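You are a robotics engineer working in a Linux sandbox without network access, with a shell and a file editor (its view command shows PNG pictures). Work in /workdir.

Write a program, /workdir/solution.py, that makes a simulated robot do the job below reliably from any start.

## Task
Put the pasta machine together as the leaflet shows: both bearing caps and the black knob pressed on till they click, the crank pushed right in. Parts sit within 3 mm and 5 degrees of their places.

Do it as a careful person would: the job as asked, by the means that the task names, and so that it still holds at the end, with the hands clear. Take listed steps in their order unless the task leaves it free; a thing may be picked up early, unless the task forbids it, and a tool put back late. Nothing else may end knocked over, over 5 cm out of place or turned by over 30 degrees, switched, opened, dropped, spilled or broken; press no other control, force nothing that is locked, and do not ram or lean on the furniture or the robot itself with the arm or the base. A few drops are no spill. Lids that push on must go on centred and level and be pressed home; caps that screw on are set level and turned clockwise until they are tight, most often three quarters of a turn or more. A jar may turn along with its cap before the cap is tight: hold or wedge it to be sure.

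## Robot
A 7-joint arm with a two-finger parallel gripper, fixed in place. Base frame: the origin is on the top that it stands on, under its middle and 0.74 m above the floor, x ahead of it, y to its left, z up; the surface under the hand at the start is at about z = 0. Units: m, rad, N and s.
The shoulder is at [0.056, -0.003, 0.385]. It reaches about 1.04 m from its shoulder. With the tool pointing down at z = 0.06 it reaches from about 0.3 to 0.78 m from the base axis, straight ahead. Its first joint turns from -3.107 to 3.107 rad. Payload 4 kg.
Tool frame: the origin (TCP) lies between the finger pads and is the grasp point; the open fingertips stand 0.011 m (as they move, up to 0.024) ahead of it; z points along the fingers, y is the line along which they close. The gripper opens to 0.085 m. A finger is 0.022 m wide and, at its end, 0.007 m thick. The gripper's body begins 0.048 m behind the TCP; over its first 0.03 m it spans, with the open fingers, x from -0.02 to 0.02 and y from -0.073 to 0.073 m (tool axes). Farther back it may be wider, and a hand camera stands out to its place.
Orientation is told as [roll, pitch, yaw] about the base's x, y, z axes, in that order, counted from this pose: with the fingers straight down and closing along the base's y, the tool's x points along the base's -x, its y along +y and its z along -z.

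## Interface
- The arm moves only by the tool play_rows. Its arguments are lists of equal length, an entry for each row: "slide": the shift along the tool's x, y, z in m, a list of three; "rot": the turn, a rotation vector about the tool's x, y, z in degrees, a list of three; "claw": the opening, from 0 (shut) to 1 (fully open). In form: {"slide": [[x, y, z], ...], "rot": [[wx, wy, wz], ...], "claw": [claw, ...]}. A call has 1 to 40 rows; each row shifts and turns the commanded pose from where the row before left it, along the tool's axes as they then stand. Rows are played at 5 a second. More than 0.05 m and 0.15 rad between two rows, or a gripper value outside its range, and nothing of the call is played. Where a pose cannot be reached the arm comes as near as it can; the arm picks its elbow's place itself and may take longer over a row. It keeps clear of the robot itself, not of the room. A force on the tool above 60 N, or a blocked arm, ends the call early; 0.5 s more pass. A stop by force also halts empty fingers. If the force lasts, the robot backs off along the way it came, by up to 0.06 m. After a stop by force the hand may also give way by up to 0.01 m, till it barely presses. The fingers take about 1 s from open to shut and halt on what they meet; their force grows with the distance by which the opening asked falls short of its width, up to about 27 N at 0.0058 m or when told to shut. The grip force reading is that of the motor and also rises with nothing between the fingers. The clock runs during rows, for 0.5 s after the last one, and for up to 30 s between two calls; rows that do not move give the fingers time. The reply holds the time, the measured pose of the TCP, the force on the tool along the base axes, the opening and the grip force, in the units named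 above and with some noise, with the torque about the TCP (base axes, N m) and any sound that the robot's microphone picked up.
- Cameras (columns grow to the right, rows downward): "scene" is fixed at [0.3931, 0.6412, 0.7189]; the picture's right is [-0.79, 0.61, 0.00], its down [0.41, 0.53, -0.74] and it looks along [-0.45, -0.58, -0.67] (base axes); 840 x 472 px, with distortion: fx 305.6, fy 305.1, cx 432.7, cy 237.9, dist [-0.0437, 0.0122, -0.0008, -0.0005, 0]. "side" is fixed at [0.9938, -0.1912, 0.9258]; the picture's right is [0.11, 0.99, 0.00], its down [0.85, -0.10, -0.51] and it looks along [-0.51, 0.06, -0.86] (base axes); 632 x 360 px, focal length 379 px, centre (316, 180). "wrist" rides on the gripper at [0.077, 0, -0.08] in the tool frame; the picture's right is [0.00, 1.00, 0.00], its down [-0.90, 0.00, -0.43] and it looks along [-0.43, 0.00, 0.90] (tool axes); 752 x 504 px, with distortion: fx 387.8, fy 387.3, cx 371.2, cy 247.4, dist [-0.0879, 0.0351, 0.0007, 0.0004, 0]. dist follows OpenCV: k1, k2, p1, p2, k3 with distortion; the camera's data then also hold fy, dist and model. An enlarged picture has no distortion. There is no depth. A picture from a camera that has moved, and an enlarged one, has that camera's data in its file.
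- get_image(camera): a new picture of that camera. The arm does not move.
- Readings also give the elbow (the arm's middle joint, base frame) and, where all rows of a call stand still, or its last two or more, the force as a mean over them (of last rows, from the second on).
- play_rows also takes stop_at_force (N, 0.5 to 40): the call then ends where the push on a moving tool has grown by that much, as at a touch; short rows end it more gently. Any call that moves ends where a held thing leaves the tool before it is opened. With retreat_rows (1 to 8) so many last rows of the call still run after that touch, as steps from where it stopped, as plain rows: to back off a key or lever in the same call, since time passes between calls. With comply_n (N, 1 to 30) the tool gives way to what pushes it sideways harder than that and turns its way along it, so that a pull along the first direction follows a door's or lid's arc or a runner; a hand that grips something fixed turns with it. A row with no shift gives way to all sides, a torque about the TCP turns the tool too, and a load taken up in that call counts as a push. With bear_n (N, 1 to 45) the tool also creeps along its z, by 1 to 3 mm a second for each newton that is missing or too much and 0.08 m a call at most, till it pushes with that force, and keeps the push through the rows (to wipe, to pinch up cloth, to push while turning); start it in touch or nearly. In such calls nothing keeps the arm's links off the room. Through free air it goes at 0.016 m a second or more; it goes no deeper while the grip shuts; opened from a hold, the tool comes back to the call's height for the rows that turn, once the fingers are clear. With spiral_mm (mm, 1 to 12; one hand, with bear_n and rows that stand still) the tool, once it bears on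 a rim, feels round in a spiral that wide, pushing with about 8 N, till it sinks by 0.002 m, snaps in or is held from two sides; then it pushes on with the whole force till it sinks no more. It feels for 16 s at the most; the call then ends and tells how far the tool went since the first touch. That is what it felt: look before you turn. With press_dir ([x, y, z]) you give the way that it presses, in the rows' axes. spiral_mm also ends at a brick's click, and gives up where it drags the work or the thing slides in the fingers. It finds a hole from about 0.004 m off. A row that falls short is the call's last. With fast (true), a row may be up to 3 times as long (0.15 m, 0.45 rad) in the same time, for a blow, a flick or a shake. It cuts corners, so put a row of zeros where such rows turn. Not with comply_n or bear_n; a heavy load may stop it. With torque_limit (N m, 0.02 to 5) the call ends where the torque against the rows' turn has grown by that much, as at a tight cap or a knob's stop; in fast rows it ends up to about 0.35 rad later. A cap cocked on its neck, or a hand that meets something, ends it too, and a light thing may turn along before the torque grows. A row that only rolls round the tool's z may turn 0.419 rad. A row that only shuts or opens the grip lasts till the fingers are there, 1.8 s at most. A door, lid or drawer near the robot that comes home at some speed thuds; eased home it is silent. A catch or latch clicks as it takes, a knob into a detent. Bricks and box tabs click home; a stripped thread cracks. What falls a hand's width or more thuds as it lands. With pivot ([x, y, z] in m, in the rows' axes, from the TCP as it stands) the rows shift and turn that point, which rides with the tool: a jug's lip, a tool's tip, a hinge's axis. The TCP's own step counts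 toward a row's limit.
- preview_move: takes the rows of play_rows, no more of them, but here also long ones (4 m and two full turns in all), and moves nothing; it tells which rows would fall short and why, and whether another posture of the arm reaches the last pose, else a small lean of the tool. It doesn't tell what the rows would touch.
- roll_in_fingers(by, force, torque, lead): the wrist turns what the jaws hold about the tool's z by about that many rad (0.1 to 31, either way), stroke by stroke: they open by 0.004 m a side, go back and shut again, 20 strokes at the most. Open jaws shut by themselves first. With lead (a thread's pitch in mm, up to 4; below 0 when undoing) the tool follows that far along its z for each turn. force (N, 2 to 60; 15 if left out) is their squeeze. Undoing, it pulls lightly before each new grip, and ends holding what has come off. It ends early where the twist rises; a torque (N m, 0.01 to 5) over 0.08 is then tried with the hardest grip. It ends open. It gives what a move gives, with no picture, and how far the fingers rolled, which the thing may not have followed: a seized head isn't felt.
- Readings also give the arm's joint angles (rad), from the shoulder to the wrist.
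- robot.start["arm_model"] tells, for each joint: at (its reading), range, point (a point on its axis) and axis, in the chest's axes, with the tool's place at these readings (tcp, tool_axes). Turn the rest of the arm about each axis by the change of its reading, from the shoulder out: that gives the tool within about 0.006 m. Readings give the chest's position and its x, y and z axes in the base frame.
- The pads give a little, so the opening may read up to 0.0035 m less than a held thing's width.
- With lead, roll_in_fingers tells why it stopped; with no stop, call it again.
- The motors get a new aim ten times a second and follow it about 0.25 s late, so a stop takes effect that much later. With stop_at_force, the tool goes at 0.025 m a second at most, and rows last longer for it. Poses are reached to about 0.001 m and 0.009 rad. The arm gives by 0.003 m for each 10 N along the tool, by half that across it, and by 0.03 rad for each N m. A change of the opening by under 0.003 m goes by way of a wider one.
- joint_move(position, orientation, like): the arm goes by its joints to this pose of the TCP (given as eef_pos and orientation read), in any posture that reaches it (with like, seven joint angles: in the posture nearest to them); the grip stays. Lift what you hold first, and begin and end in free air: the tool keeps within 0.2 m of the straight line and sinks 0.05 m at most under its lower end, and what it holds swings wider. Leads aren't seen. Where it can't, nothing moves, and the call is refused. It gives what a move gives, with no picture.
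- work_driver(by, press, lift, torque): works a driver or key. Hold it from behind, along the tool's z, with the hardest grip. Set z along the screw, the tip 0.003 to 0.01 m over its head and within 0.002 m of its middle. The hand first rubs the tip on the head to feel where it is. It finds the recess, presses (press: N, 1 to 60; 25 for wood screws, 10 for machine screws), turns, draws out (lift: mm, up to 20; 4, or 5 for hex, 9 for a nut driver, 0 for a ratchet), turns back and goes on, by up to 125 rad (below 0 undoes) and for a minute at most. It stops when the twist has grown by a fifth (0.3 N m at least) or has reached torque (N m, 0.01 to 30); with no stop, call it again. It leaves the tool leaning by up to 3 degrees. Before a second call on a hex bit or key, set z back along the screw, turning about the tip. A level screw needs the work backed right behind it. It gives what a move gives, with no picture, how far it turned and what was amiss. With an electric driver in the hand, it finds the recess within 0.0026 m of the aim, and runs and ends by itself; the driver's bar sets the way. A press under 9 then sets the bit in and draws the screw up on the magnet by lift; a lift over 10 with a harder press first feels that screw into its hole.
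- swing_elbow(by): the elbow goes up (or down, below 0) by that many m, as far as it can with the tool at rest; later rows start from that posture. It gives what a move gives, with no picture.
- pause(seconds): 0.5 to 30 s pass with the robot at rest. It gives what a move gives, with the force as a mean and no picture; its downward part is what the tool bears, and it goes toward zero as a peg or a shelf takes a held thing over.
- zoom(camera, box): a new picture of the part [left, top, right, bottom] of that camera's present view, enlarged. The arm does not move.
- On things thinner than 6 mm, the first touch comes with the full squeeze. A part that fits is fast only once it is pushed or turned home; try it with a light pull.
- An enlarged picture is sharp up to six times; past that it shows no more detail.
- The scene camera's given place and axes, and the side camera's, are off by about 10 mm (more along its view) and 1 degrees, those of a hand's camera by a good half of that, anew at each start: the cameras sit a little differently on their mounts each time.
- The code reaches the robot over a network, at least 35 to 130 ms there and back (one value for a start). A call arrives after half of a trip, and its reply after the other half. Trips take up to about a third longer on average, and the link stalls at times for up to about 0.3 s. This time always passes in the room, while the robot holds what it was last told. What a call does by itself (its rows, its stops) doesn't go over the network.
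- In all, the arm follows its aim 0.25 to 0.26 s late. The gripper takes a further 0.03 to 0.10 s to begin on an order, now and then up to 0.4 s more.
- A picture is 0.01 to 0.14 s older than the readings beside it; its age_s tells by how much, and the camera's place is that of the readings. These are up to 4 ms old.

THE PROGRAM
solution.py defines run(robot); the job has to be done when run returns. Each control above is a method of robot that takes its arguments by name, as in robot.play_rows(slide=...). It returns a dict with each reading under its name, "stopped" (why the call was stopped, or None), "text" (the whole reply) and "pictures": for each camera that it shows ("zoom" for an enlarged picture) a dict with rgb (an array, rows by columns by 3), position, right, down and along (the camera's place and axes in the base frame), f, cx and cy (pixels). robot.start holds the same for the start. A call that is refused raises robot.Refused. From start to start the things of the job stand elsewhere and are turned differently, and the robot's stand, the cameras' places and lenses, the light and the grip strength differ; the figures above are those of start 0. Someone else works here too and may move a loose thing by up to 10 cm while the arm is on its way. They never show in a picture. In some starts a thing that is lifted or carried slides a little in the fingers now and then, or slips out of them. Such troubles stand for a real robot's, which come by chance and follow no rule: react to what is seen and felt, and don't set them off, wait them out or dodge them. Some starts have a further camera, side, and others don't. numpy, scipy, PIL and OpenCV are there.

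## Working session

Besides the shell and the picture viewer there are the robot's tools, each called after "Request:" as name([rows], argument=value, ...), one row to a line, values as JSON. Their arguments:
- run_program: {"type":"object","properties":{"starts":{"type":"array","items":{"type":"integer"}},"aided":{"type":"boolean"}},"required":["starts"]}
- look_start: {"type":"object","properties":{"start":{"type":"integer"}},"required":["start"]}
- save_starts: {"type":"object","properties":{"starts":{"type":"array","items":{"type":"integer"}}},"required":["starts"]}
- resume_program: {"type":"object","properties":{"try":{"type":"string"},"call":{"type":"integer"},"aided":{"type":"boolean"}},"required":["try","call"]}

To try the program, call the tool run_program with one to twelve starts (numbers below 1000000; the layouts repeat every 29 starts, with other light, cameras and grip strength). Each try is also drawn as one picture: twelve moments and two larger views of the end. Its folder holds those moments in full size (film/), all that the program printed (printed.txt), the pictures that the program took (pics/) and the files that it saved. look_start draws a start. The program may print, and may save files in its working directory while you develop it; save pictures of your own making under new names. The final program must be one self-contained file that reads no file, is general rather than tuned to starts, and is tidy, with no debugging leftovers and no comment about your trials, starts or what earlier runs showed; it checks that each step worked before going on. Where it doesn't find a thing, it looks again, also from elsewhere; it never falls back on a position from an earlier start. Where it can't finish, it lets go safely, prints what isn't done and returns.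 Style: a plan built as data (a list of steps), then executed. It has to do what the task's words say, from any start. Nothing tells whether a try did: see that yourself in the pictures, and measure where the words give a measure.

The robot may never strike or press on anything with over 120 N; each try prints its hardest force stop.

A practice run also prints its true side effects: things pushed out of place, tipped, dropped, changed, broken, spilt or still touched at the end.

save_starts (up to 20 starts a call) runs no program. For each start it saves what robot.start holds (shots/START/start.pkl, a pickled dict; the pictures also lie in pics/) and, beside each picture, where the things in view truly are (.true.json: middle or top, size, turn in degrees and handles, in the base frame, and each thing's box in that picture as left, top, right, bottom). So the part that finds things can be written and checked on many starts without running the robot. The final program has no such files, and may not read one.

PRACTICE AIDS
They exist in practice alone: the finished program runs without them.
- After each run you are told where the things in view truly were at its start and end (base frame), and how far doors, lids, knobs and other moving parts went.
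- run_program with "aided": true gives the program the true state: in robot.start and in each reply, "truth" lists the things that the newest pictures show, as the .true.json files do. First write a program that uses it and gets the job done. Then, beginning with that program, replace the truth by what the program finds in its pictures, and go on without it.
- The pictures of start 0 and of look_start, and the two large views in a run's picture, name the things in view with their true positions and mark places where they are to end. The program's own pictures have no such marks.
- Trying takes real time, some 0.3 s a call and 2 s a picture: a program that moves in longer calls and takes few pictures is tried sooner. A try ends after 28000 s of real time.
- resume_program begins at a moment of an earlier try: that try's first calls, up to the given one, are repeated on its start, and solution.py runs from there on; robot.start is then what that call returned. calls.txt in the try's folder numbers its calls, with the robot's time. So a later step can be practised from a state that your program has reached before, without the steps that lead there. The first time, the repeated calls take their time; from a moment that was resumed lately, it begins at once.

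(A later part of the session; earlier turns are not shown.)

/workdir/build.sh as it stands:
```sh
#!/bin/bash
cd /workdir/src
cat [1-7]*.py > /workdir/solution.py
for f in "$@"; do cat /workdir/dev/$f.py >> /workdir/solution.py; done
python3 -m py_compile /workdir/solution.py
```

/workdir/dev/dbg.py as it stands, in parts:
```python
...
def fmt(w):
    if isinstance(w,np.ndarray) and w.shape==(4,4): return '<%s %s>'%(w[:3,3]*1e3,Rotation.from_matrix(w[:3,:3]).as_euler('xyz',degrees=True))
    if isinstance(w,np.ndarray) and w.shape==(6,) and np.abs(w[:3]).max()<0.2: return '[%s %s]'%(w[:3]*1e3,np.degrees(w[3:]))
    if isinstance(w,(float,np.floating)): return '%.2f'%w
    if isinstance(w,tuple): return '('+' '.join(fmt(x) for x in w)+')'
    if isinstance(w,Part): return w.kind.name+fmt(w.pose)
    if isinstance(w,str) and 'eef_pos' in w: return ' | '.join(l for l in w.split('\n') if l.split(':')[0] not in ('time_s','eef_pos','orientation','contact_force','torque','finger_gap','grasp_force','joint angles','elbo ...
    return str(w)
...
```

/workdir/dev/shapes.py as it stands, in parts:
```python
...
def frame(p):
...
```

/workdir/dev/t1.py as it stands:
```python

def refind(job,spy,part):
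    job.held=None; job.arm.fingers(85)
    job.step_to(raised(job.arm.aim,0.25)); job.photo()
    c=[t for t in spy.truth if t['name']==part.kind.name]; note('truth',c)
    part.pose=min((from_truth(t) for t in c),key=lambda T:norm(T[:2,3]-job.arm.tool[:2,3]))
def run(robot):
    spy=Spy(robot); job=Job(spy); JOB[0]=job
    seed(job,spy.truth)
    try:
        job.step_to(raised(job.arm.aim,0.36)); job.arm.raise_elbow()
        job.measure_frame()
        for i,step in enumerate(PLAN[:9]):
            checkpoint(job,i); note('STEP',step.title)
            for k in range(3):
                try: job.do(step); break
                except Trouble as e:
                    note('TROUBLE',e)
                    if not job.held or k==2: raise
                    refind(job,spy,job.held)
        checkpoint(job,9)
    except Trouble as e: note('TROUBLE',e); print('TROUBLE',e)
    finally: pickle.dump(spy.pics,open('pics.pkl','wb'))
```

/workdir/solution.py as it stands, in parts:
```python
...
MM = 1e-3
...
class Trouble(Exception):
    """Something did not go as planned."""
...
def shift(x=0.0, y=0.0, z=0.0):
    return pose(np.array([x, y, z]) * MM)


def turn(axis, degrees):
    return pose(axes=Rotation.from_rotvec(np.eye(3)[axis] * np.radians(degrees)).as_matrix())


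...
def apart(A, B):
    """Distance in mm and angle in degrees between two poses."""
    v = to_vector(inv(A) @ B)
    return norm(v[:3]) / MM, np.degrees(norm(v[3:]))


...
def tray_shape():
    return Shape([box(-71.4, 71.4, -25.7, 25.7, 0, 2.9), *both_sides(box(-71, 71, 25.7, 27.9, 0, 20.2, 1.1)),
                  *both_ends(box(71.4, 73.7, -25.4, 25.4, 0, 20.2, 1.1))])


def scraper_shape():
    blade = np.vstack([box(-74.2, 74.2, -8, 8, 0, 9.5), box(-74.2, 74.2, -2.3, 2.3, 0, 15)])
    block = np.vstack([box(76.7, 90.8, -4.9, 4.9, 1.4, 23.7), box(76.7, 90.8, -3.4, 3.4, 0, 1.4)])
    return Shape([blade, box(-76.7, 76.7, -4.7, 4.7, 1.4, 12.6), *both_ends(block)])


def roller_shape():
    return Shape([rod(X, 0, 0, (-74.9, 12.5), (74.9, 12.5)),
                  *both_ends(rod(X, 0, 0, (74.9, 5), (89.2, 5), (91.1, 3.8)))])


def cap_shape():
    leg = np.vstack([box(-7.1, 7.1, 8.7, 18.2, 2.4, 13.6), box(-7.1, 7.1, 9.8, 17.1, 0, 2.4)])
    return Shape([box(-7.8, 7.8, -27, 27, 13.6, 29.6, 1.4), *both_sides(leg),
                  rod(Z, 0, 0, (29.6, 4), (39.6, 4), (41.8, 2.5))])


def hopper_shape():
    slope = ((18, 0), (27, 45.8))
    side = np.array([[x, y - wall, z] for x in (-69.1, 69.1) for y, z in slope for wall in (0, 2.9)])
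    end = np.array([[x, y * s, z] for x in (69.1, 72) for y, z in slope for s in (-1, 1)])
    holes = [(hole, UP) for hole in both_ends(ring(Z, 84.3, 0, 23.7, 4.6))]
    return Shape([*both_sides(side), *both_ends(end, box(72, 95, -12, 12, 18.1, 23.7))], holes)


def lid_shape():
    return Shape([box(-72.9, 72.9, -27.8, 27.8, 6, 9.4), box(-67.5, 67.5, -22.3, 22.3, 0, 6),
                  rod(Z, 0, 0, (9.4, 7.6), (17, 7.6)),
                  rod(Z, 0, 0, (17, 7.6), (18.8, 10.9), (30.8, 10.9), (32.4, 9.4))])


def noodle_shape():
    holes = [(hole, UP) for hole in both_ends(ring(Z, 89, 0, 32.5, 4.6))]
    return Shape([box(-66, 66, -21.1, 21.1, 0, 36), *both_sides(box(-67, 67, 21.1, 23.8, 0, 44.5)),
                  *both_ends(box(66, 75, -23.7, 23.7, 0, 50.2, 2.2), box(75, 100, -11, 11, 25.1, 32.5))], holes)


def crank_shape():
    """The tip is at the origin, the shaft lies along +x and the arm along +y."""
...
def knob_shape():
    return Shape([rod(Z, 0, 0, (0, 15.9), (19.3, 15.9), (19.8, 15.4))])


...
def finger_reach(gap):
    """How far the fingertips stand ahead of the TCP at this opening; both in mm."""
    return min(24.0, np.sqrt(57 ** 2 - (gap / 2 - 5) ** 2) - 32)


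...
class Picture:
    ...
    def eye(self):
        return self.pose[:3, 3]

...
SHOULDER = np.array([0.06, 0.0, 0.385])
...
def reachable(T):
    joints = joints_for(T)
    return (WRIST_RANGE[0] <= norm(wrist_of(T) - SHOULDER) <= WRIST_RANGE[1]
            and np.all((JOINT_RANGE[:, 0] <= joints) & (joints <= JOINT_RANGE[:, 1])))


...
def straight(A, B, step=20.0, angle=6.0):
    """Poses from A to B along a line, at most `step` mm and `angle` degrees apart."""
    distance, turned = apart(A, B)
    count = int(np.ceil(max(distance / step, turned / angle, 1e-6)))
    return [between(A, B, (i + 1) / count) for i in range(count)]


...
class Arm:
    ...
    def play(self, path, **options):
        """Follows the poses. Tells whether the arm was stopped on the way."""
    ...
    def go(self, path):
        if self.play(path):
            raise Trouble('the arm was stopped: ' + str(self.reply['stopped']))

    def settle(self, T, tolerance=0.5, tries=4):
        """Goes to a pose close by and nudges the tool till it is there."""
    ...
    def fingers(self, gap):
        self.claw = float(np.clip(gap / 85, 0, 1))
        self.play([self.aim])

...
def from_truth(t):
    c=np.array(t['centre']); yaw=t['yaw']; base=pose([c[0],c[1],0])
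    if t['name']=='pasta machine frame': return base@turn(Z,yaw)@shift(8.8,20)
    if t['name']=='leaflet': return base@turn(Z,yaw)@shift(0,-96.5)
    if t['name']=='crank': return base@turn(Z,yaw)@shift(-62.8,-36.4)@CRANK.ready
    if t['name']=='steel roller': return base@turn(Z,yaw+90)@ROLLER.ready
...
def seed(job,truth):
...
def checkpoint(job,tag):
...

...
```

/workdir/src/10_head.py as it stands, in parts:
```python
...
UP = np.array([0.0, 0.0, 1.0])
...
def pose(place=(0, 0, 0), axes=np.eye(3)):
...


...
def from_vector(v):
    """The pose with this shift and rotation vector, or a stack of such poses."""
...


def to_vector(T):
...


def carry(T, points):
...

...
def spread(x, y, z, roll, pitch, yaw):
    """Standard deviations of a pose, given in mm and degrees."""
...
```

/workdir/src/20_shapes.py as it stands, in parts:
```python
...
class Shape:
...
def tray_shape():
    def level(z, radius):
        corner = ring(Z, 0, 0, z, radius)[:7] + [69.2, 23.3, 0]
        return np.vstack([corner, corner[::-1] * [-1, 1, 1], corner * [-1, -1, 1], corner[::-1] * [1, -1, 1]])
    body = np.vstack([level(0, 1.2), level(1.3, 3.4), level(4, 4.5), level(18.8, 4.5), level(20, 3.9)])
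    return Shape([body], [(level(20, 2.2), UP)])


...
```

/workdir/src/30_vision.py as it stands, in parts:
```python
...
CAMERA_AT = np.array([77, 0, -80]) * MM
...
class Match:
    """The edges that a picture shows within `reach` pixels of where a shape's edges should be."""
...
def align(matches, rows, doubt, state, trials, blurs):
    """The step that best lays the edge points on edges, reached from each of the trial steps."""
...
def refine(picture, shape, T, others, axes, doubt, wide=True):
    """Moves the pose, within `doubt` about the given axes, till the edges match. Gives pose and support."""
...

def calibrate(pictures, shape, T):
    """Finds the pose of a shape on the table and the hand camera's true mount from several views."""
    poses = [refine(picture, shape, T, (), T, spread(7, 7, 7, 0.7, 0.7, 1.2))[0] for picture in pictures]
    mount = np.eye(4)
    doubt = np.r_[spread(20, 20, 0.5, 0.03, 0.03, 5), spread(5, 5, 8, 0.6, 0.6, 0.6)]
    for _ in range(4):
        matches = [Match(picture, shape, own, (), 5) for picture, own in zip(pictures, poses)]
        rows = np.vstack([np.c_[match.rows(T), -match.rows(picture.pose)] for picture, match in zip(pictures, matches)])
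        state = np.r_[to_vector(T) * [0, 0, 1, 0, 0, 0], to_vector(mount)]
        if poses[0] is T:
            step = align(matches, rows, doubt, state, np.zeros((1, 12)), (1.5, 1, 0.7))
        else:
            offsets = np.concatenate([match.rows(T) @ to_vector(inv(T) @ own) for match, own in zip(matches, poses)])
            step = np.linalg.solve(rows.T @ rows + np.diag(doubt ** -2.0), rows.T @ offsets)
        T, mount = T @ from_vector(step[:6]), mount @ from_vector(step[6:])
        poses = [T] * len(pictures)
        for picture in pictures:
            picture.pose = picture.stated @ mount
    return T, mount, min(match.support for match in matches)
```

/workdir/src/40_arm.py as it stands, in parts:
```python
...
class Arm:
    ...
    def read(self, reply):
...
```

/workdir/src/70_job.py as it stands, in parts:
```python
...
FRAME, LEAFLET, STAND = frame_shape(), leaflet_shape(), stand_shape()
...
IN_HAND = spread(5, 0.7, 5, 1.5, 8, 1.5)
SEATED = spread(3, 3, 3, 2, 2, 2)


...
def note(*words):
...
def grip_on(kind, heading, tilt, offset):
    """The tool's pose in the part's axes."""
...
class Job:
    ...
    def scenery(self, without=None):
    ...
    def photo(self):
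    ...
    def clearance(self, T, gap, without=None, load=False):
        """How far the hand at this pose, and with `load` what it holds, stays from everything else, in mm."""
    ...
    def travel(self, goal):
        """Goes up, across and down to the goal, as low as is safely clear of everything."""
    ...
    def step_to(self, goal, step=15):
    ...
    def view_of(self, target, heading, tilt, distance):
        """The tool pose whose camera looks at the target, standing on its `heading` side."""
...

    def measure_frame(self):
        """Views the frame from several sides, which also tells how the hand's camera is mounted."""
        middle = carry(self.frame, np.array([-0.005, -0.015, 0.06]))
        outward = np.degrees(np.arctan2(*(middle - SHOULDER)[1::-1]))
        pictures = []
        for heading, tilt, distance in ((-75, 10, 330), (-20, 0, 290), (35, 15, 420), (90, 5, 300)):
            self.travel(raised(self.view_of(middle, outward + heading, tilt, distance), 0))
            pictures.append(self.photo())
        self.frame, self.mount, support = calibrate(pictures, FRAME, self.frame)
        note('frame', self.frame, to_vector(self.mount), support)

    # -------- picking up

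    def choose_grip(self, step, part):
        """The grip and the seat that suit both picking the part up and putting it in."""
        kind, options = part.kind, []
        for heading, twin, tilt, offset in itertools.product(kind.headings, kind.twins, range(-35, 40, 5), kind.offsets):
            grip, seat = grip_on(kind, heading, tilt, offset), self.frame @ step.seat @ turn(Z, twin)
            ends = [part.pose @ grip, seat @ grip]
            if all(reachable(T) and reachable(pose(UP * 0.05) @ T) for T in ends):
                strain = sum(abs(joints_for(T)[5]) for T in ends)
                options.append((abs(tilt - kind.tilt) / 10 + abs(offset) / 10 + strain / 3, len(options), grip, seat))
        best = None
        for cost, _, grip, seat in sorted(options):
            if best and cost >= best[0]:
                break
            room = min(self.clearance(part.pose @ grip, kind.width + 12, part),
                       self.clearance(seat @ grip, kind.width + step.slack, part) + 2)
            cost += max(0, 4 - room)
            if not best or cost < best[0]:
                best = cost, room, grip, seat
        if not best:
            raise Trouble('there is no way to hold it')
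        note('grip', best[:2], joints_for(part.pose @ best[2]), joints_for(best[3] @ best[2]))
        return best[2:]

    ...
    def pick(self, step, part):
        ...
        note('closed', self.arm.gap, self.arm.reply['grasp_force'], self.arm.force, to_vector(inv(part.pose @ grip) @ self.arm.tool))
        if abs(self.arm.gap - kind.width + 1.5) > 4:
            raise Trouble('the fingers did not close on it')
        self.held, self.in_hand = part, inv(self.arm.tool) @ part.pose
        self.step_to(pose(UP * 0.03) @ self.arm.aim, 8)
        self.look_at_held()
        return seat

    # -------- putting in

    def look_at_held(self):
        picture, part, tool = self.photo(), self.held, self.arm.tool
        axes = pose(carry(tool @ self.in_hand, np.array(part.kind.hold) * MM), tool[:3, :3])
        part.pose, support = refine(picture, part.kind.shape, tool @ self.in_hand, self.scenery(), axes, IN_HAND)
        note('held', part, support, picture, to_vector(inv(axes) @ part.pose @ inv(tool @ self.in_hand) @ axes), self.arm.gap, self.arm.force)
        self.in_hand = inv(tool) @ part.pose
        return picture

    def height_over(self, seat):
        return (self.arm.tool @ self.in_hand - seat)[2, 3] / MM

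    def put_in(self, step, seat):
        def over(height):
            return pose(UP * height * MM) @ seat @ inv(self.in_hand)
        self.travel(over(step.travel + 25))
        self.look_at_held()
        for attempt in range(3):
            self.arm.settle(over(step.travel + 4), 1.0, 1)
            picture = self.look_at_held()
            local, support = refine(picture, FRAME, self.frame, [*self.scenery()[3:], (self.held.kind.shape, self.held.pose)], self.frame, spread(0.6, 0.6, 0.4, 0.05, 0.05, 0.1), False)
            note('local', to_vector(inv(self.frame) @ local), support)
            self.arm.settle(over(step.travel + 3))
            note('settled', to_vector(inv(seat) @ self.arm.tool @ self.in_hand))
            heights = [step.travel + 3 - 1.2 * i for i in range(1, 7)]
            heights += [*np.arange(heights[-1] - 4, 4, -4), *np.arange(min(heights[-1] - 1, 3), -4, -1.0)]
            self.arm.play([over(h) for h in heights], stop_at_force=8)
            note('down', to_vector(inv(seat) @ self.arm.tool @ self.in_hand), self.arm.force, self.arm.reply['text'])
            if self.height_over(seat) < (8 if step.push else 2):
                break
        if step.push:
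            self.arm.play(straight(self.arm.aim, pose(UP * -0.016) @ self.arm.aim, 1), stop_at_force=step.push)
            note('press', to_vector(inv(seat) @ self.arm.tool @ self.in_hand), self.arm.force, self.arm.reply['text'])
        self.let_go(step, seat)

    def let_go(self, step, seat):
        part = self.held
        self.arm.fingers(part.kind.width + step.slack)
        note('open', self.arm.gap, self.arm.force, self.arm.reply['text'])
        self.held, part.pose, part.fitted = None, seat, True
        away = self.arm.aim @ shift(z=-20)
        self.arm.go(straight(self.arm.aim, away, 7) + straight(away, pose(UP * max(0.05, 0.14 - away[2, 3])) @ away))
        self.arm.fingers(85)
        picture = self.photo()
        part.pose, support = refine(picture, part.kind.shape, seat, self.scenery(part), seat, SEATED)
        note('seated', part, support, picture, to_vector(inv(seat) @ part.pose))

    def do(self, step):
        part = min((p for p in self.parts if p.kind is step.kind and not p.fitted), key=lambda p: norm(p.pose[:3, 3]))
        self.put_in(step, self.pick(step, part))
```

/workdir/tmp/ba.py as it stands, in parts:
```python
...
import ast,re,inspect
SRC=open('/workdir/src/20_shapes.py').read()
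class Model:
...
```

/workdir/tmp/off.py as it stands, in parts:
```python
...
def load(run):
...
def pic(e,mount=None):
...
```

View /workdir/tmp/a.png

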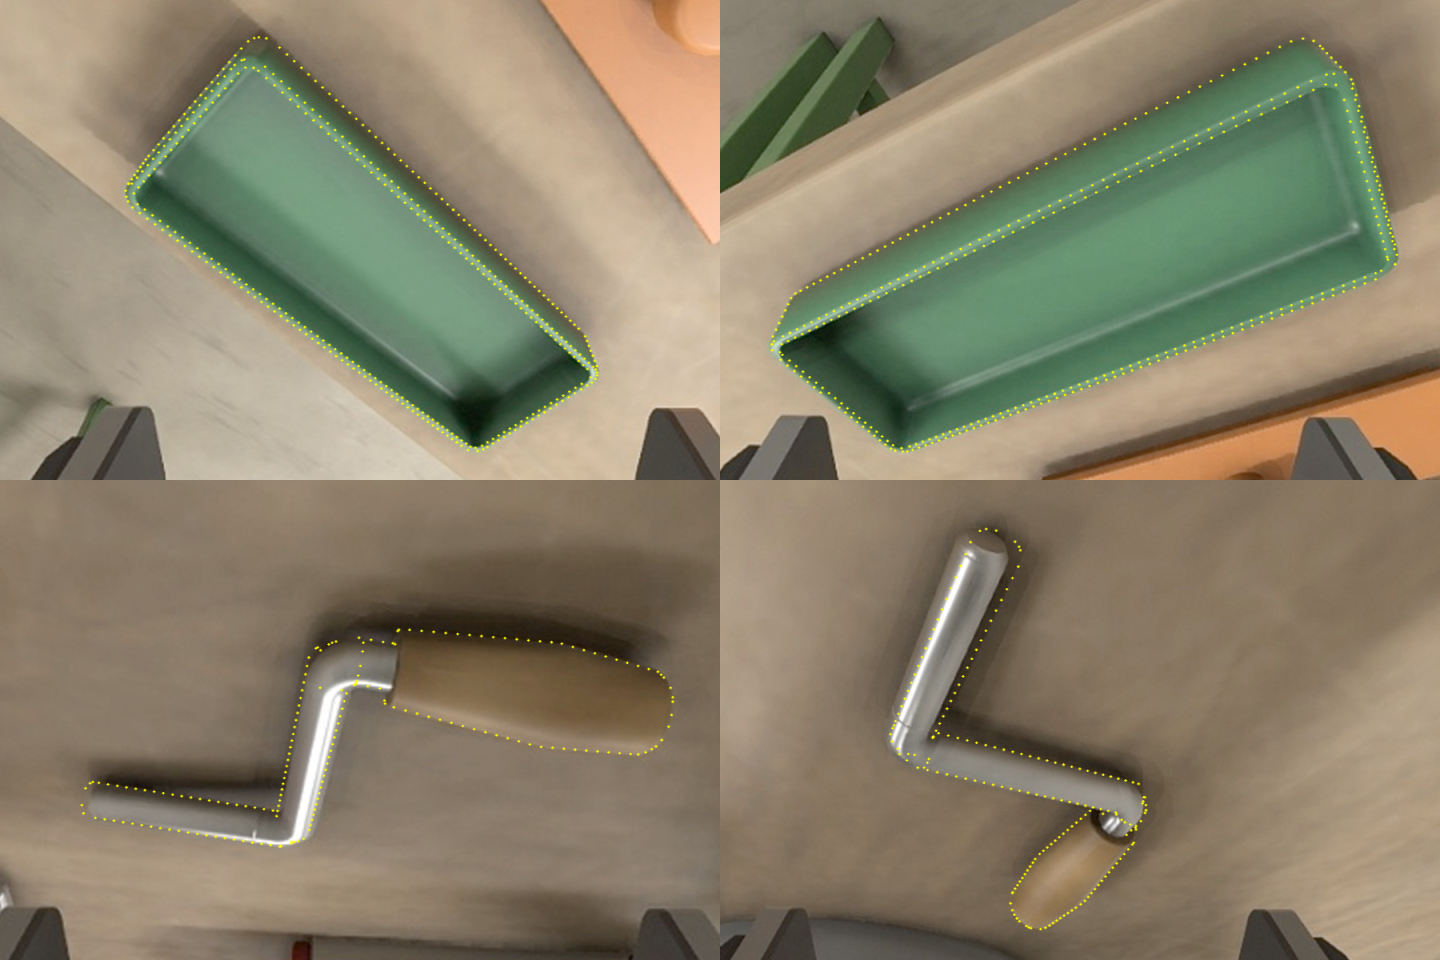

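```bash
cd /workdir; python3 - <<'E'
s=open('src/20_shapes.py').read()
s=s.replace("[69.2, 23.3, 0]","[68.3, 22.5, 0]").replace("level(0, 1.2), level(1.3, 3.4), level(4, 4.5), level(18.8, 4.5), level(20, 3.9)","level(0, 2.4), level(0.9, 4.3), level(2.8, 5.3), level(18.7, 5.3), level(19.7, 4.7)").replace("level(20, 2.2)","level(19.7, 2.9)")
open('src/20_shapes.py','w').write(s)
s=open('src/30_vision.py').read()
i=s.index('def calibrate')
s=s[:i]+'''def calibrate(pictures, shape, T, mount):
    """Finds the pose of a shape on the table and the hand camera's true mount from several views."""
    poses = [refine(picture, shape, T, (), T, spread(7, 7, 7, 0.7, 0.7, 1.2))[0] for picture in pictures]
    doubt = np.r_[spread(20, 20, 0.1, 0.01, 0.01, 5), spread(5, 5, 8, 0.6, 0.6, 0.6)]
    for _ in range(4):
        matches = [Match(picture, shape, own, (), 5) for picture, own in zip(pictures, poses)]
        rows = np.vstack([np.c_[match.rows(T), -match.rows(picture.pose)] for picture, match in zip(pictures, matches)])
        state = np.r_[T[2, 3] * UP, np.cross(UP, -T[2, :3]), to_vector(mount)]
        if poses[0] is T:
            step = align(matches, rows, doubt, state, np.zeros((1, 12)), (1.5, 1, 0.7))
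        else:
            offsets = np.concatenate([match.rows(T) @ to_vector(inv(T) @ own) for match, own in zip(matches, poses)])
            step = np.linalg.solve(rows.T @ rows + np.diag(doubt ** -2.0), rows.T @ offsets - state / doubt ** 2)
        T, mount = T @ from_vector(step[:6]), mount @ from_vector(step[6:])
        poses = [T] * len(pictures)
        for picture in pictures:
            picture.pose = picture.stated @ mount
    return T, mount, min(match.support for match in matches)
'''
open('src/30_vision.py','w').write(s)
E
cd tmp; cat > c1.py <<'E'
from off import *
sets={'all':range(22),'far':[0,1,2,3],'A':[0,2,4,8,10,14],'B':[0,2,4,6,8,10,12,14],'C':[1,3,5,9,11,15],'D':[0,3,16,18,20,6,12],'E':[0,2,4,8,10,14,17,21]}
for run in ('012_start1','012_start2','012_start6'):
    P=load(run); es=[e for e in P if e['tag']=='frame']; ref=None
    for k,idx in sets.items():
        ps=[pic(es[i],P[-1]['mount']) for i in idx]
        T,m,s=calibrate(ps,FRAME,P[-1]['frame'],P[-1]['mount'])
        if ref is None: ref=m
        C=pose(CAMERA_AT)@np.array([[0,-.903,-.429,0],[1,0,0,0],[0,-.429,.903,0],[0,0,0,1]])
        d=C@m@inv(ref)@inv(C)
        print(run[4:],k,fmt(T),fmt(to_vector(m)),'%.2f'%s,'err at tcp',carry(d,np.array([0,0,.02]))*1e3-[0,0,20])
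E
python3 c1.py
```

```text
start1 all <[ 434.92 -180.14   -0.06] [ -0.    -0.01 135.  ]> [[-2.26 -0.18 -1.64] [ 0.49  0.73 -0.19]] 0.76 err at tcp [ 0. -0.  0.]
start1 far <[ 434.95 -180.25   -0.02] [  0.    -0.   134.88]> [[-2.46  0.65 -1.97] [ 0.62  0.79 -0.06]] 0.84 err at tcp [-0.39 -0.14 -0.49]
start1 A <[ 434.98 -180.11   -0.02] [ -0.    -0.   134.97]> [[-2.29 -0.12 -1.7 ] [ 0.5   0.73 -0.15]] 0.80 err at tcp [-0.02 -0.06 -0.08]
start1 B <[ 434.97 -180.14    0.01] [ -0.01  -0.   134.98]> [[-2.36 -0.06 -1.75] [ 0.51  0.74 -0.16]] 0.80 err at tcp [-0.03 -0.11 -0.13]
start1 C <[ 434.83 -180.09    0.04] [ -0.    -0.   135.05]> [[-2.45 -0.37 -1.86] [ 0.43  0.77 -0.22]] 0.78 err at tcp [ 0.15 -0.1  -0.21]
start1 D <[ 434.85 -180.25    0.03] [  0.     0.   135.02]> [[-2.27 -0.18 -1.77] [ 0.5   0.77 -0.22]] 0.84 err at tcp [ 0.08  0.09 -0.11]
start1 E <[ 435.01 -180.05   -0.12] [ -0.01  -0.   134.99]> [[-2.15 -0.18 -1.65] [ 0.49  0.71 -0.16]] 0.80 err at tcp [-0.    0.03 -0.02]
start2 all <[ 435.18 -180.17    0.06] [ -0.01   0.03 135.  ]> [[-2.96  0.41  2.98] [ 0.22  0.02 -0.18]] 0.81 err at tcp [ 0.  0. -0.]
start2 far <[ 435.14 -180.07   -0.02] [ -0.     0.   134.79]> [[-2.99  0.49  2.89] [0.25 0.04 0.03]] 0.88 err at tcp [ 0.01 -0.1  -0.09]
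start2 A <[ 435.15 -180.14   -0.03] [ -0.     0.01 134.97]> [[-2.97  0.46  3.13] [ 0.24  0.02 -0.15]] 0.87 err at tcp [-0.07 -0.03  0.14]
start2 B <[ 435.15 -180.15   -0.01] [ -0.     0.01 134.98]> [[-2.98  0.47  3.09] [ 0.24  0.02 -0.16]] 0.86 err at tcp [-0.06 -0.04  0.11]
start2 C <[ 435.17 -180.12    0.02] [ -0.     0.01 135.05]> [[-2.97  0.26  3.16] [ 0.21  0.03 -0.23]] 0.84 err at tcp [0.05 0.03 0.22]
start2 D <[ 435.21 -180.23   -0.04] [  0.     0.01 134.98]> [[-3.03  0.42  3.16] [ 0.25  0.06 -0.16]] 0.87 err at tcp [-0.04 -0.01  0.19]
start2 E <[ 435.13 -180.11    0.02] [ -0.01   0.01 135.  ]> [[-3.    0.4   2.98] [ 0.22  0.02 -0.17]] 0.84 err at tcp [ 0.02 -0.05  0.  ]
start6 all <[435.11 180.17   0.15] [  -0.01   -0.01 -179.97]> [[  4.52  -0.21 -12.01] [ 0.33 -0.44 -0.31]] 0.80 err at tcp [ 0. -0.  0.]
start6 far <[434.89 180.22   0.02] [ -0.    -0.   179.64]> [[  4.8   -0.14 -12.16] [ 0.36 -0.5   0.03]] 0.86 err at tcp [ 0.09 -0.01 -0.12]
start6 A <[435.05 180.1   -0.02] [ -0.01   0.   179.97]> [[  4.4   -0.05 -11.54] [ 0.37 -0.43 -0.28]] 0.80 err at tcp [-0.26 -0.1   0.42]
start6 B <[435.1  180.11  -0.02] [  -0.     -0.   -179.99]> [[  4.57  -0.07 -11.62] [ 0.37 -0.46 -0.32]] 0.83 err at tcp [-0.23  0.02  0.34]
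start6 C <[434.94 180.25  -0.02] [  -0.     -0.   -179.97]> [[  4.54  -0.19 -12.  ] [ 0.37 -0.45 -0.3 ]] 0.82 err at tcp [ 0.06 -0.01  0.06]
start6 D <[435.18 180.19  -0.01] [   0.      0.   -179.82]> [[  4.31  -0.23 -11.88] [ 0.35 -0.39 -0.46]] 0.87 err at tcp [-0.02 -0.01  0.15]
start6 E <[435.18 180.08   0.34] [ -0.01  -0.   179.99]> [[  4.59  -0.16 -12.01] [ 0.33 -0.45 -0.27]] 0.82 err at tcp [-0.04  0.02 -0.02]
```

```bash
cd /workdir; cat > src/60_plan.py <<'E'

# ---------------------------------------------------------------- the plan

@dataclass(frozen=True, eq=False)
class Kind:
    """A sort of part: how it looks, how it lies ready, and how the fingers hold it."""
    name: str
    shape: Shape
    colour: str
    width: float                   # between the pads, mm
    hold: tuple                    # middle of the patch that the pads press on, mm
    depth: float                   # how far below that the fingertips may go, mm
    tilt: float = 15               # the tilt of the hand that shows the held part best, degrees
    headings: tuple = (0, 180)     # on which sides of the part the camera may stand, degrees
    offsets: tuple = (0,)          # other holds along the part, mm
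    ready: np.ndarray = None       # how it lies on the table
    twins: tuple = (0, 180)        # turns about its z that leave it looking the same, degrees


@dataclass(frozen=True, eq=False)
class Step:
    title: str
    kind: Kind
    seat: np.ndarray               # the part's place in the frame's axes
    gates: tuple                   # how far from there it enters narrow places, mm
    slack: float = 8               # how far the fingers open there, mm
    lean: np.ndarray = None        # how it is held against its place when the fingers let go
    way: tuple = (0, 0, 1)         # the side that it comes from
    press: tuple = None            # finger gap and height for pressing it home, mm


ALL_ROUND = tuple(range(0, 360, 30))
TRAY = Kind('crumb tray', tray_shape(), 'green', 56, (0, 0, 15), 7, offsets=(0, 6, 12))
SCRAPER = Kind('scraper', scraper_shape(), 'cream', 16, (0, 0, 6), 4.5, tilt=5, offsets=(5,))
ROLLER = Kind('steel roller', roller_shape(), 'steel', 25, (0, 0, 0), 8, tilt=10, ready=shift(z=20.2))
CAP = Kind('bearing cap', cap_shape(), 'black', 54, (0, 0, 23), 6.5, tilt=0)
HOPPER = Kind('hopper', hopper_shape(), 'cream', 54, (0, 0, 45), 18)
LID = Kind('hopper lid', lid_shape(), 'orange', 21.8, (0, 0, 25), 12, tilt=10)
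NOODLE = Kind('noodle attachment', noodle_shape(), 'steel', 48, (0, 0, 37), 8)
CRANK = Kind('crank', crank_shape(), 'steel', 10, (38, 0, 0), 6, tilt=0,
             ready=shift(z=5.1) @ turn(Y, -4.8) @ turn(X, -2.4), twins=(0,))
KNOB = Kind('gap knob', knob_shape(), 'black', 32, (0, 0, 12), 7, tilt=0, headings=ALL_ROUND, twins=ALL_ROUND)

ON_PIN_TIPS = shift(z=27 + 12) @ turn(X, 19) @ shift(z=-27)
PLAN = [
    Step('crumb tray between the rails', TRAY, shift(0, 0, 10.1), (105, 3)),
    Step('rear scraper into its slots', SCRAPER, shift(0, 13.5, 65.9), (49,), slack=6),
    Step('front scraper into its slots', SCRAPER, shift(0, -13.5, 65.9), (49,), slack=4),
    Step('rear roller into its slots', ROLLER, shift(0, 13.5, 95), (32,), slack=6),
    Step('front roller into its slots', ROLLER, shift(0, -13.5, 95), (32,), slack=5, lean=turn(X, 48)),
    Step('left bearing cap on till it clicks', CAP, shift(-84.1, 0, 101.5), (13,), press=(30, 30)),
    Step('right bearing cap on till it clicks', CAP, shift(84.1, 0, 101.5), (13,), press=(30, 30)),
    Step('hopper onto the pins of the caps', HOPPER, shift(0, 0, 113.2), (12,)),
    Step('lid onto the hopper', LID, shift(0, 0, 151.9), (7,)),
    Step('noodle attachment onto the front pins', NOODLE, shift(0, -72, 40), (6,), slack=6, lean=ON_PIN_TIPS),
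    Step('crank right into its socket', CRANK, shift(100.5, -13.5, 95) @ turn(X, -90), (18,),
         lean=shift(x=6.5) @ turn(X, 90), way=(1, 0, 0)),
    Step('knob on till it clicks', KNOB, shift(-125, 0, 94.6), (12,), press=(0, 19.6)),
]
E
python3 - <<'E'
s=open('/workdir/src/70_job.py').read()
i=s.index('    def measure_frame'); j=s.index('    # -------- picking up')
s=s[:i]+'''    def measure_frame(self):
        """Views the frame from afar and from close by, which also tells how the hand's camera is mounted."""
        pictures = []
        for views in FRAME_VIEWS:
            for target, heading, tilt, distance in views:
                target = carry(self.frame, np.array(target) * MM)
                outward = np.degrees(np.arctan2(*(target - SHOULDER)[1::-1]))
                poses = (self.view_of(target, outward + heading, tilt, distance + more) for more in (0, 25, 50, 100))
                for T in itertools.islice((T for T in poses if reachable(T) and self.clearance(T, 85) > 14), 1):
                    self.travel(T)
                    pictures.append(self.photo())
            self.frame, self.mount, support = calibrate(pictures, FRAME, self.frame, self.mount)
            note('frame', len(pictures), self.frame, to_vector(self.mount), support)

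'''+s[j:]
s=s.replace("SEATED = spread(3, 3, 3, 2, 2, 2)\n","""HELD_STILL = spread(0.5, 0.5, 0.3, 0.4, 0.3, 0.4)
SEATED = spread(3, 3, 3, 2, 2, 2)
FRAME_VIEWS = [[((0, -15, 60), 35, 15, 420), ((0, -15, 60), -20, 0, 290), ((0, -15, 60), -75, 10, 330)],
               [((0, -40, 50), -70, -20, 170), ((-90, 0, 100), -120, 0, 150), ((90, -10, 100), -120, 0, 150),
                ((90, -10, 100), 70, 10, 140), ((-90, 0, 100), 70, 10, 140), ((0, -40, 50), 120, -20, 180)]]
""")
s=s.replace("grip, seat = grip_on(kind, heading, tilt, offset), self.frame @ step.seat @ turn(Z, twin)",
 "grip = grip_on(kind, heading, tilt, offset)\n            seat = self.frame @ step.seat @ (np.eye(4) if step.lean is None else step.lean) @ turn(Z, twin)")
i=s.index('    # -------- putting in')
s=s[:i]+'''    # -------- putting in

    def look_at_held(self):
        """Takes a picture and brings the pose of the part in the fingers up to date."""
        picture, part, tool = self.photo(), self.held, self.arm.tool
        before, others = tool @ self.in_hand, self.scenery()
        axes = pose(carry(before, np.array(part.kind.hold) * MM), tool[:3, :3])
        still, firm = refine(picture, part.kind.shape, before, others, axes, HELD_STILL, wide=False)
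        slid, loose = refine(picture, part.kind.shape, before, others, axes, IN_HAND)
        part.pose, support = (slid, loose) if loose > firm + 0.06 else (still, firm)
        note('held', part, picture, firm, to_vector(inv(axes) @ still @ inv(before) @ axes), loose, to_vector(inv(axes) @ slid @ inv(before) @ axes), self.arm.gap, self.arm.force)
        self.in_hand = inv(tool) @ part.pose

    def put_in(self, step, seat):
        way = self.frame[:3, :3] @ step.way

        def out(distance):
            return pose(way * distance * MM) @ seat @ inv(self.in_hand)

        def distance():
            return (self.arm.tool @ self.in_hand - seat)[:3, 3] @ way / MM

        def error():
            T = inv(self.frame) @ self.arm.tool @ self.in_hand; S = inv(self.frame) @ seat
            return np.r_[(T - S)[:3, 3], to_vector(T @ inv(S))[3:]]

        def feel_to(goal, pace):
            return self.arm.play(straight(self.arm.aim, out(goal), pace, 1), stop_at_force=7)

        self.travel(out(step.gates[0] + 20))
        self.look_at_held()
        for gate in step.gates:
            for attempt in range(4):
                feel_to(gate + 4, 4)
                self.look_at_held()
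                self.arm.settle(out(gate + 2))
                note('settled', error())
                before = self.in_hand
                feel_to(gate - 4, 1.2)
                note('entered', error(), self.arm.force, self.arm.reply['text'])
                self.look_at_held()
                if apart(before, self.in_hand)[1] < 1.5 and distance() < max(gate - 2.5, 1):
                    break
            else:
                raise Trouble('it does not go in')
        if distance() > 5:
            feel_to(3, 4)
        if step.lean is None or step.kind is ROLLER:
            feel_to(-2.5, 1)
        note('down', error(), self.arm.force, self.arm.reply['text'])
        self.look_at_held()
        note('at', error())

    def let_go(self, step):
        part = self.held
        self.arm.fingers(part.kind.width + step.slack)
        note('open', self.arm.gap, self.arm.force, self.arm.reply['text'])
        self.held, part.pose, part.fitted = None, self.frame @ step.seat, True
        self.arm.go(straight(self.arm.aim, self.arm.aim @ shift(z=-20), 7))
        return part

    def press_home(self, step):
        gap, height = step.press
        self.arm.fingers(gap)
        top = self.arm.aim.copy()
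        top[:3, 3] = carry(self.frame @ step.seat, UP * height * MM) - top[:3, 2] * finger_reach(gap) * MM
        self.arm.settle(pose(UP * 0.009) @ top, 1, 1)
        self.arm.play(straight(self.arm.aim, pose(UP * -0.014) @ top, 1), stop_at_force=40)
        note('press', to_vector(inv(top) @ self.arm.tool), self.arm.force, self.arm.reply['text'])
        self.step_to(pose(UP * 0.012) @ top)

    def inspect(self, step, part):
        away = self.arm.aim
        self.step_to(pose(UP * max(0.035, 0.14 - away[2, 3])) @ away)
        self.arm.fingers(85)
        picture, seat = self.photo(), self.frame @ step.seat
        part.pose, support = refine(picture, part.kind.shape, seat, self.scenery(part), seat, SEATED)
        note('seated', part, support, picture, to_vector(inv(seat) @ part.pose))

    def do(self, step):
        part = min((p for p in self.parts if p.kind is step.kind and not p.fitted), key=lambda p: norm(p.pose[:3, 3]))
        self.put_in(step, self.pick(step, part))
        self.let_go(step)
        if step.press:
            self.press_home(step)
        self.inspect(step, part)
'''
open('/workdir/src/70_job.py','w').write(s)
t=open('/workdir/dev/t1.py').read()
t=t.replace("enumerate(PLAN[:9])","enumerate(PLAN[:10]+PLAN[11:])").replace("checkpoint(job,9)","checkpoint(job,'end')").replace("    seed(job,spy.truth)\n","    seed(job,spy.truth)\n    if job.leaflet is None: job.leaflet=job.frame@shift(-200,170)\n")
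t=t.replace("for k in range(3):","""for p in job.parts:
                c=[from_truth(t) for t in spy.truth if t['name']==p.kind.name]
                if c and not p.fitted and p.kind in (TRAY,HOPPER,LID,NOODLE,KNOB,CRANK): p.pose=c[0]
            for k in range(3):""")
open('/workdir/dev/t1.py','w').write(t)
E
./build.sh dbg t1; python3 -c "
import pickle
for s in (0,1,2,3,4,5): print(s,sorted(t['name'][:6] for t in __import__('json').load(open(__import__('glob').glob('shots/%d/pics/*scene.true.json'%s)[0]))) if 0 else '')
import solution"
```

```text
0 
1 
2 
3 
4 
5 
```

Request:
run_program(starts=[0,1,2], aided=true)

```text
start 0: the program ran to its end; ended at 153 s after 96 calls; force stops 1, the hardest at 64 N; side effects: mill tray is still touched; picture: runs/013_start0/film.png
truly, at the start (base frame, m): crumb tray middle [0.391, 0.101, 0.01], turned 142.0 degrees; scraper middle [0.745, -0.231, 0.012], turned 124.0 degrees; steel roller middle [0.66, -0.338, 0.02], turned 40.0 degrees; scraper middle [0.703, -0.27, 0.012], turned 138.0 degrees; steel roller middle [0.615, -0.376, 0.02], turned 40.0 degrees; hopper middle [0.582, -0.459, 0.023], turned 129.0 degrees; hopper lid middle [0.325, 0.04, 0.017], turned 143.0 degrees; noodle attachment middle [0.223, 0.017, 0.026], turned 130.0 degrees; crank middle [0.187, -0.269, 0.009], turned 138.0 degrees; bearing cap middle [0.545, -0.098, 0.021], turned -151.0 degrees; bearing cap middle [0.571, -0.031, 0.021], turned -151.0 degrees; gap knob middle [0.623, -0.089, 0.01], turned -47.0 degrees; leaflet middle [0.394, -0.508, 0.133], turned 132.0 degrees; pasta machine frame middle [0.455, -0.172, 0.058], turned 135.0 degrees
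truly, at the end (base frame, m): crumb tray middle [0.437, -0.18, 0.02], turned 135.0 degrees; scraper middle [0.745, -0.231, 0.012], turned 124.0 degrees; steel roller middle [0.66, -0.338, 0.02], turned 40.0 degrees; scraper middle [0.703, -0.27, 0.012], turned 138.0 degrees; steel roller middle [0.615, -0.376, 0.02], turned 40.0 degrees; hopper middle [0.582, -0.459, 0.023], turned 129.0 degrees; hopper lid middle [0.325, 0.04, 0.017], turned 143.0 degrees; noodle attachment middle [0.223, 0.017, 0.026], turned 130.0 degrees; crank middle [0.187, -0.269, 0.009], turned 138.0 degrees; bearing cap middle [0.545, -0.098, 0.021], turned -151.0 degrees; bearing cap middle [0.571, -0.031, 0.021], turned -151.0 degrees; gap knob middle [0.623, -0.089, 0.01], turned -47.0 degrees; pasta machine frame middle [0.456, -0.172, 0.058], turned 135.0 degrees; roller rest middle [0.638, -0.357, 0.007], turned 130.0 degrees; leaflet middle [0.394, -0.508, 0.133], turned 132.0 degrees
TROUBLE the fingers did not close on it

start 1: the program ran to its end; ended at 496 s after 370 calls; force stops 0; side effects: mill cap on the floor; mill frame is still touched; picture: runs/013_start1/film.png
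truly, at the start (base frame, m): crumb tray middle [0.405, 0.116, 0.01], turned 133.0 degrees; scraper middle [0.76, -0.251, 0.012], turned 130.0 degrees; steel roller middle [0.677, -0.342, 0.02], turned 45.0 degrees; scraper middle [0.727, -0.303, 0.012], turned 129.0 degrees; steel roller middle [0.635, -0.385, 0.02], turned 45.0 degrees; hopper middle [0.559, -0.495, 0.023], turned 150.0 degrees; hopper lid middle [0.296, 0.062, 0.017], turned 133.0 degrees; noodle attachment middle [0.19, 0.026, 0.026], turned 129.0 degrees; crank middle [0.158, -0.159, 0.009], turned 129.0 degrees; bearing cap middle [0.579, -0.045, 0.021], turned -148.0 degrees; bearing cap middle [0.502, -0.039, 0.021], turned -140.0 degrees; gap knob middle [0.612, -0.154, 0.01], turned -25.0 degrees; leaflet middle [0.286, -0.475, 0.133], turned 137.0 degrees; pasta machine frame middle [0.455, -0.173, 0.058], turned 135.0 degrees
truly, at the end (base frame, m): crumb tray middle [0.638, -0.311, 0.02], turned 94.0 degrees; scraper middle [0.651, -0.308, 0.078], turned -87.0 degrees; steel roller middle [0.651, -0.308, 0.095], turned -177.0 degrees; scraper middle [0.625, -0.311, 0.078], turned 93.0 degrees; steel roller middle [0.624, -0.309, 0.095], turned 3.0 degrees; hopper middle [0.643, -0.309, 0.134], turned 89.0 degrees; hopper lid middle [0.642, -0.307, 0.166], turned 89.0 degrees; noodle attachment middle [0.519, -0.096, 0.024], turned 136.0 degrees; crank middle [0.158, -0.159, 0.009], turned 129.0 degrees; bearing cap middle [0.562, 0.172, -0.732], turned -77.0 degrees; bearing cap middle [0.642, -0.393, 0.124], turned 94.0 degrees; gap knob middle [0.696, -0.153, 0.01], turned 114.0 degrees; pasta machine frame middle [0.658, -0.317, 0.058], turned 93.0 degrees; roller rest middle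 [0.683, -0.479, 0.007], turned 98.0 degrees
TROUBLE the fingers met something on the way down

start 2: the program ran to its end; ended at 124 s after 66 calls; force stops 0; side effects: mill frame is still touched; picture: runs/013_start2/film.png
truly, at the start (base frame, m): crumb tray middle [0.358, 0.158, 0.01], turned 138.0 degrees; scraper middle [0.754, -0.272, 0.012], turned 131.0 degrees; steel roller middle [0.689, -0.342, 0.02], turned 42.0 degrees; scraper middle [0.716, -0.288, 0.012], turned 135.0 degrees; steel roller middle [0.644, -0.382, 0.02], turned 42.0 degrees; hopper middle [0.537, -0.459, 0.023], turned 148.0 degrees; hopper lid middle [0.292, 0.069, 0.017], turned 135.0 degrees; noodle attachment middle [0.23, 0.018, 0.026], turned 139.0 degrees; crank middle [0.182, -0.157, 0.009], turned 139.0 degrees; bearing cap middle [0.617, -0.086, 0.021], turned -163.0 degrees; bearing cap middle [0.515, -0.006, 0.021], turned -113.0 degrees; gap knob middle [0.637, -0.185, 0.01], turned -69.0 degrees; pasta machine frame middle [0.455, -0.172, 0.058], turned 135.0 degrees; roller rest middle [0.667, -0.362, 0.007], turned 132.0 degrees
truly, at the end (base frame, m): crumb tray middle [0.435, -0.181, 0.02], turned 135.0 degrees; scraper middle [0.754, -0.272, 0.012], turned 131.0 degrees; steel roller middle [0.689, -0.342, 0.02], turned 42.0 degrees; scraper middle [0.716, -0.288, 0.012], turned 135.0 degrees; steel roller middle [0.644, -0.382, 0.02], turned 42.0 degrees; hopper middle [0.537, -0.459, 0.023], turned 148.0 degrees; hopper lid middle [0.292, 0.069, 0.017], turned 135.0 degrees; noodle attachment middle [0.23, 0.018, 0.026], turned 139.0 degrees; crank middle [0.182, -0.157, 0.009], turned 139.0 degrees; bearing cap middle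 [0.617, -0.086, 0.021], turned -163.0 degrees; bearing cap middle [0.515, -0.006, 0.021], turned -113.0 degrees; gap knob middle [0.637, -0.185, 0.01], turned -69.0 degrees; pasta machine frame middle [0.455, -0.172, 0.058], turned 135.0 degrees; roller rest middle [0.667, -0.362, 0.007], turned 132.0 degrees; leaflet middle [0.313, -0.515, 0.133], turned 143.0 degrees
TROUBLE the fingers did not close on it
```

```bash
cd /workdir/runs; cat 013_start0/log.txt | cut -c1-330; echo; cat 013_start2/log.txt | tail -12| cut -c1-330
```

```text
   1 1s travel 0.00 40
   5 11s travel 0.00 13
   7 15s travel 0.00 13
   9 19s frame 3 <[ 435.54 -180.58    0.01] [  0.    -0.   135.14]> [[  0.84  -2.35 -10.94] [ 0.32  0.34 -0.46]] 0.88
   9 19s travel 0.00 10
  11 22s travel 0.18 15
  13 27s travel 0.00 9
  15 30s travel 0.18 41
  19 42s travel 0.18 8
  21 46s travel 0.18 15
  23 50s frame 9 <[ 435.14 -180.5     0.17] [ -0.     0.02 135.09]> [[  1.63  -2.72 -10.61] [ 0.25  0.24 -0.42]] 0.80
  23 50s === state 0
  23 50s STEP crumb tray between the rails
  23 50s grip (8.86 -2.15) [0.17 0.91 2.08 0.44 0.31 0.41] [-0.49  0.94  1.77  0.09  0.59  0.22]
  24 53s travel 0.18 29
  26 60s look crumb tray<[391.33 100.16  -0.04] [  0.     0.02 141.73]> 0.89 #1
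  29 64s look crumb tray<[391.54 100.08   0.02] [  0.01   0.1  141.7 ]> 0.91 #2
  34 70s closed 55.80 26.50 [0.4 0.  0.8] [[ 0.22 -0.02  0.14] [ 0.01 -0.01  0.01]]
  36 72s held crumb tray<[391.23  99.46  30.54] [  0.02   0.45 141.7 ]> #3 0.90 [[-0.31  0.07 -0.17] [-0.01  0.47  0.  ]] 0.89 [[-0.53  0.07 -0.18] [-0.41  0.69  0.04]] 55.80 [-0.9  0.7 -0.9]
  36 72s travel 0.18 13
  38 77s held crumb tray<[ 433.36 -181.69  136.21] [ -0.06   0.2  134.97]> #4 0.89 [[ 0.17 -0.29 -0.19] [-0.07 -0.08  0.13]] 0.88 [[ 0.17 -0.37 -0.2 ] [-0.43 -0.09  0.23]] 55.80 [ 0.1  0.2 -0.1]
  40 78s held crumb tray<[ 433.47 -180.89  119.86] [  0.01   0.18 134.93]> #5 0.89 [[ 0.02 -0.03  0.05] [-0.06 -0.02  0.05]] 0.89 [[ 0.01 -0.05  0.06] [-0.2  -0.05  0.09]] 55.80 [ 0.4  0.1 -0.4]
  45 82s settled [[  0.51   0.36 106.79] [-0.04  0.16 -0.17]]
  46 84s entered [[  0.5   -1.09 100.6 ] [ 0.01  0.05 -0.16]] [ 0.4  0.6 -0.5] 
  47 84s held crumb tray<[ 435.52 -179.43  110.73] [  0.04   0.13 134.95]> #6 0.88 [[0.05 0.06 0.12] [-0.03  0.07 -0.02]] 0.89 [[0.06 0.1  0.1 ] [-0.19  0.01 -0.06]] 55.80 [ 0.4  0.6 -0.5]
  49 90s TROUBLE it is out of sight
  52 94s truth [{'name': 'crumb tray', 'centre': [0.435, -0.179, 0.02], 'size': [0.148, 0.056, 0.02], 'yaw': 135.0, 'tilt': 0, 'foot_top_z': [0.01, 0.03]}]
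  52 94s grip (9.17 -2.25) [-0.47  0.94  1.87  0.07  0.42 -2.89] [-0.47  0.91  1.87  0.06  0.44 -2.89]
  53 96s travel 0.00 37
  56 106s look crumb tray<[ 432.52 -174.78    0.02] [ -0.    -0.   135.14]> 0.81 #7
  60 110s look crumb tray<[ 432.59 -173.33   -0.03] [  0.     0.   134.77]> 0.76 #8
  65 117s closed 55.90 26.40 [-6.6 -2.3 21.3] [[-1.07 -2.3  -6.91] [-0.01 -0.19  0.1 ]]
  67 118s held crumb tray<[ 432.09 -167.41   21.25] [ -0.22   1.18 135.1 ]> #9 0.75 [[ 0.71  0.43 -0.01] [ 0.01 -0.01  0.04]] 0.83 [[ 3.75  0.44 -0.31] [ 0.28 -1.35  0.17]] 55.90 [ 0.2 -0.6 -1. ]
  67 118s travel 0.00 6
  69 120s held crumb tray<[ 434.91 -179.72  132.68] [ -0.31  -0.18 135.3 ]> #10 0.72 [[ 0.2  -0.24 -0.24] [ 0.02 -0.07  0.01]] 0.71 [[ 0.44 -0.26 -0.46] [ 0.16 -0.03  0.04]] 55.90 [-0.1 -0.5 -0.5]
  71 122s held crumb tray<[ 433.19 -179.89  121.96] [ -0.48  -2.71 135.65]> #11 0.64 [[ 0.01 -0.01 -0.16] [ 0.01  0.09 -0.05]] 0.74 [[ 2.23 -1.31 -4.46] [-0.13  2.53 -0.33]] 55.90 [ 0.  -0.1 -0.3]
  76 126s settled [[ -0.01   0.12 107.09] [ 0.39 -0.32  0.1 ]]
  77 128s entered [[ -0.01   0.97 100.99] [ 0.39 -0.32  0.1 ]] [ 0.8  0.4 -0.2] 
  78 128s held crumb tray<[ 433.02 -179.58  111.8 ] [  0.18   0.44 135.22]> #12 0.68 [[ 0.06  0.05 -0.01] [-0.08  0.15 -0.02]] 0.75 [[ 2.35  0.07 -0.38] [-0.21 -0.74 -0.04]] 55.90 [ 0.8  0.4 -0.2]
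  80 130s held crumb tray<[ 435.34 -182.86   91.92] [  0.39  19.87 135.04]> #13 0.31 [[-0.04  0.12  0.07] [0.02 0.01 0.03]] 0.81 [[ 2.8  -1.09 -1.35] [  0.23 -18.91   0.28]] 55.90 [ 0.2 -0.2 -0.7]
  82 134s TROUBLE the arm was stopped: stopped in row 1: the force on the tool passed its limit at 64 N (the readings are from after the stop); the commanded pose is now the measured one
  85 139s truth [{'name': 'crumb tray', 'centre': [0.437, -0.18, 0.02], 'size': [0.148, 0.056, 0.02], 'yaw': 135.0, 'tilt': 0, 'foot_top_z': [0.01, 0.03]}]
  85 139s grip (9.11 -2.18) [-0.47  0.94  1.86  0.07  0.42 -2.88] [-0.47  0.91  1.87  0.06  0.44 -2.89]
  86 140s travel 0.00 8
  88 143s look crumb tray<[ 434.17 -175.61    0.1 ] [  0.     0.02 134.88]> 0.75 #14
  92 147s look crumb tray<[ 430.82 -178.16   -0.09] [ -0.     0.05 135.  ]> 0.69 #15
  96 152s closed 66.20 26.80 [-0.8  0.1  3.5] [[-0.45  1.73 -1.5 ] [-1.08 -0.36 -0.09]]
  96 152s TROUBLE the fingers did not close on it
  96 152s TROUBLE the fingers did not close on it

  46 89s settled [[ -0.32  -0.33 106.94] [0.01 0.07 0.15]]
  47 90s entered [[ -0.46   0.21 100.04] [ 0.01  0.07 -0.37]] [ 0.4  0.8 -1.2] 
  48 90s held crumb tray<[ 435.22 -180.63  110.25] [  0.02   0.07 134.59]> #6 0.97 [[-0.04  0.04  0.02] [-0.01 -0.01  0.03]] 0.97 [[-0.05  0.04 -0.01] [-0.03 -0.    0.01]] 55.90 [ 0.4  0.8 -1.2]
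  50 96s TROUBLE it is out of sight
  53 101s truth [{'name': 'crumb tray', 'centre': [0.435, -0.181, 0.02], 'size': [0.148, 0.056, 0.02], 'yaw': 135.0, 'tilt': 0, 'foot_top_z': [0.01, 0.03]}]
  53 101s grip (8.00 -1.07) [-0.47  0.94  1.87  0.07  0.42 -2.89] [-0.47  0.91  1.87  0.06  0.44 -2.88]
  54 102s travel 0.00 37
  57 113s look crumb tray<[ 431.82 -177.29    0.08] [ -0.    -0.01 134.22]> 0.79 #7
  61 118s look crumb tray<[ 428.84 -178.53    0.05] [ -0.01  -0.03 135.25]> 0.77 #8
  66 124s closed 66.10 29.90 [4.3 3.2 1.3] [[-0.46  3.11  0.45] [-0.06  0.01  0.17]]
  66 124s TROUBLE the fingers did not close on it
  66 124s TROUBLE the fingers did not close on it
```

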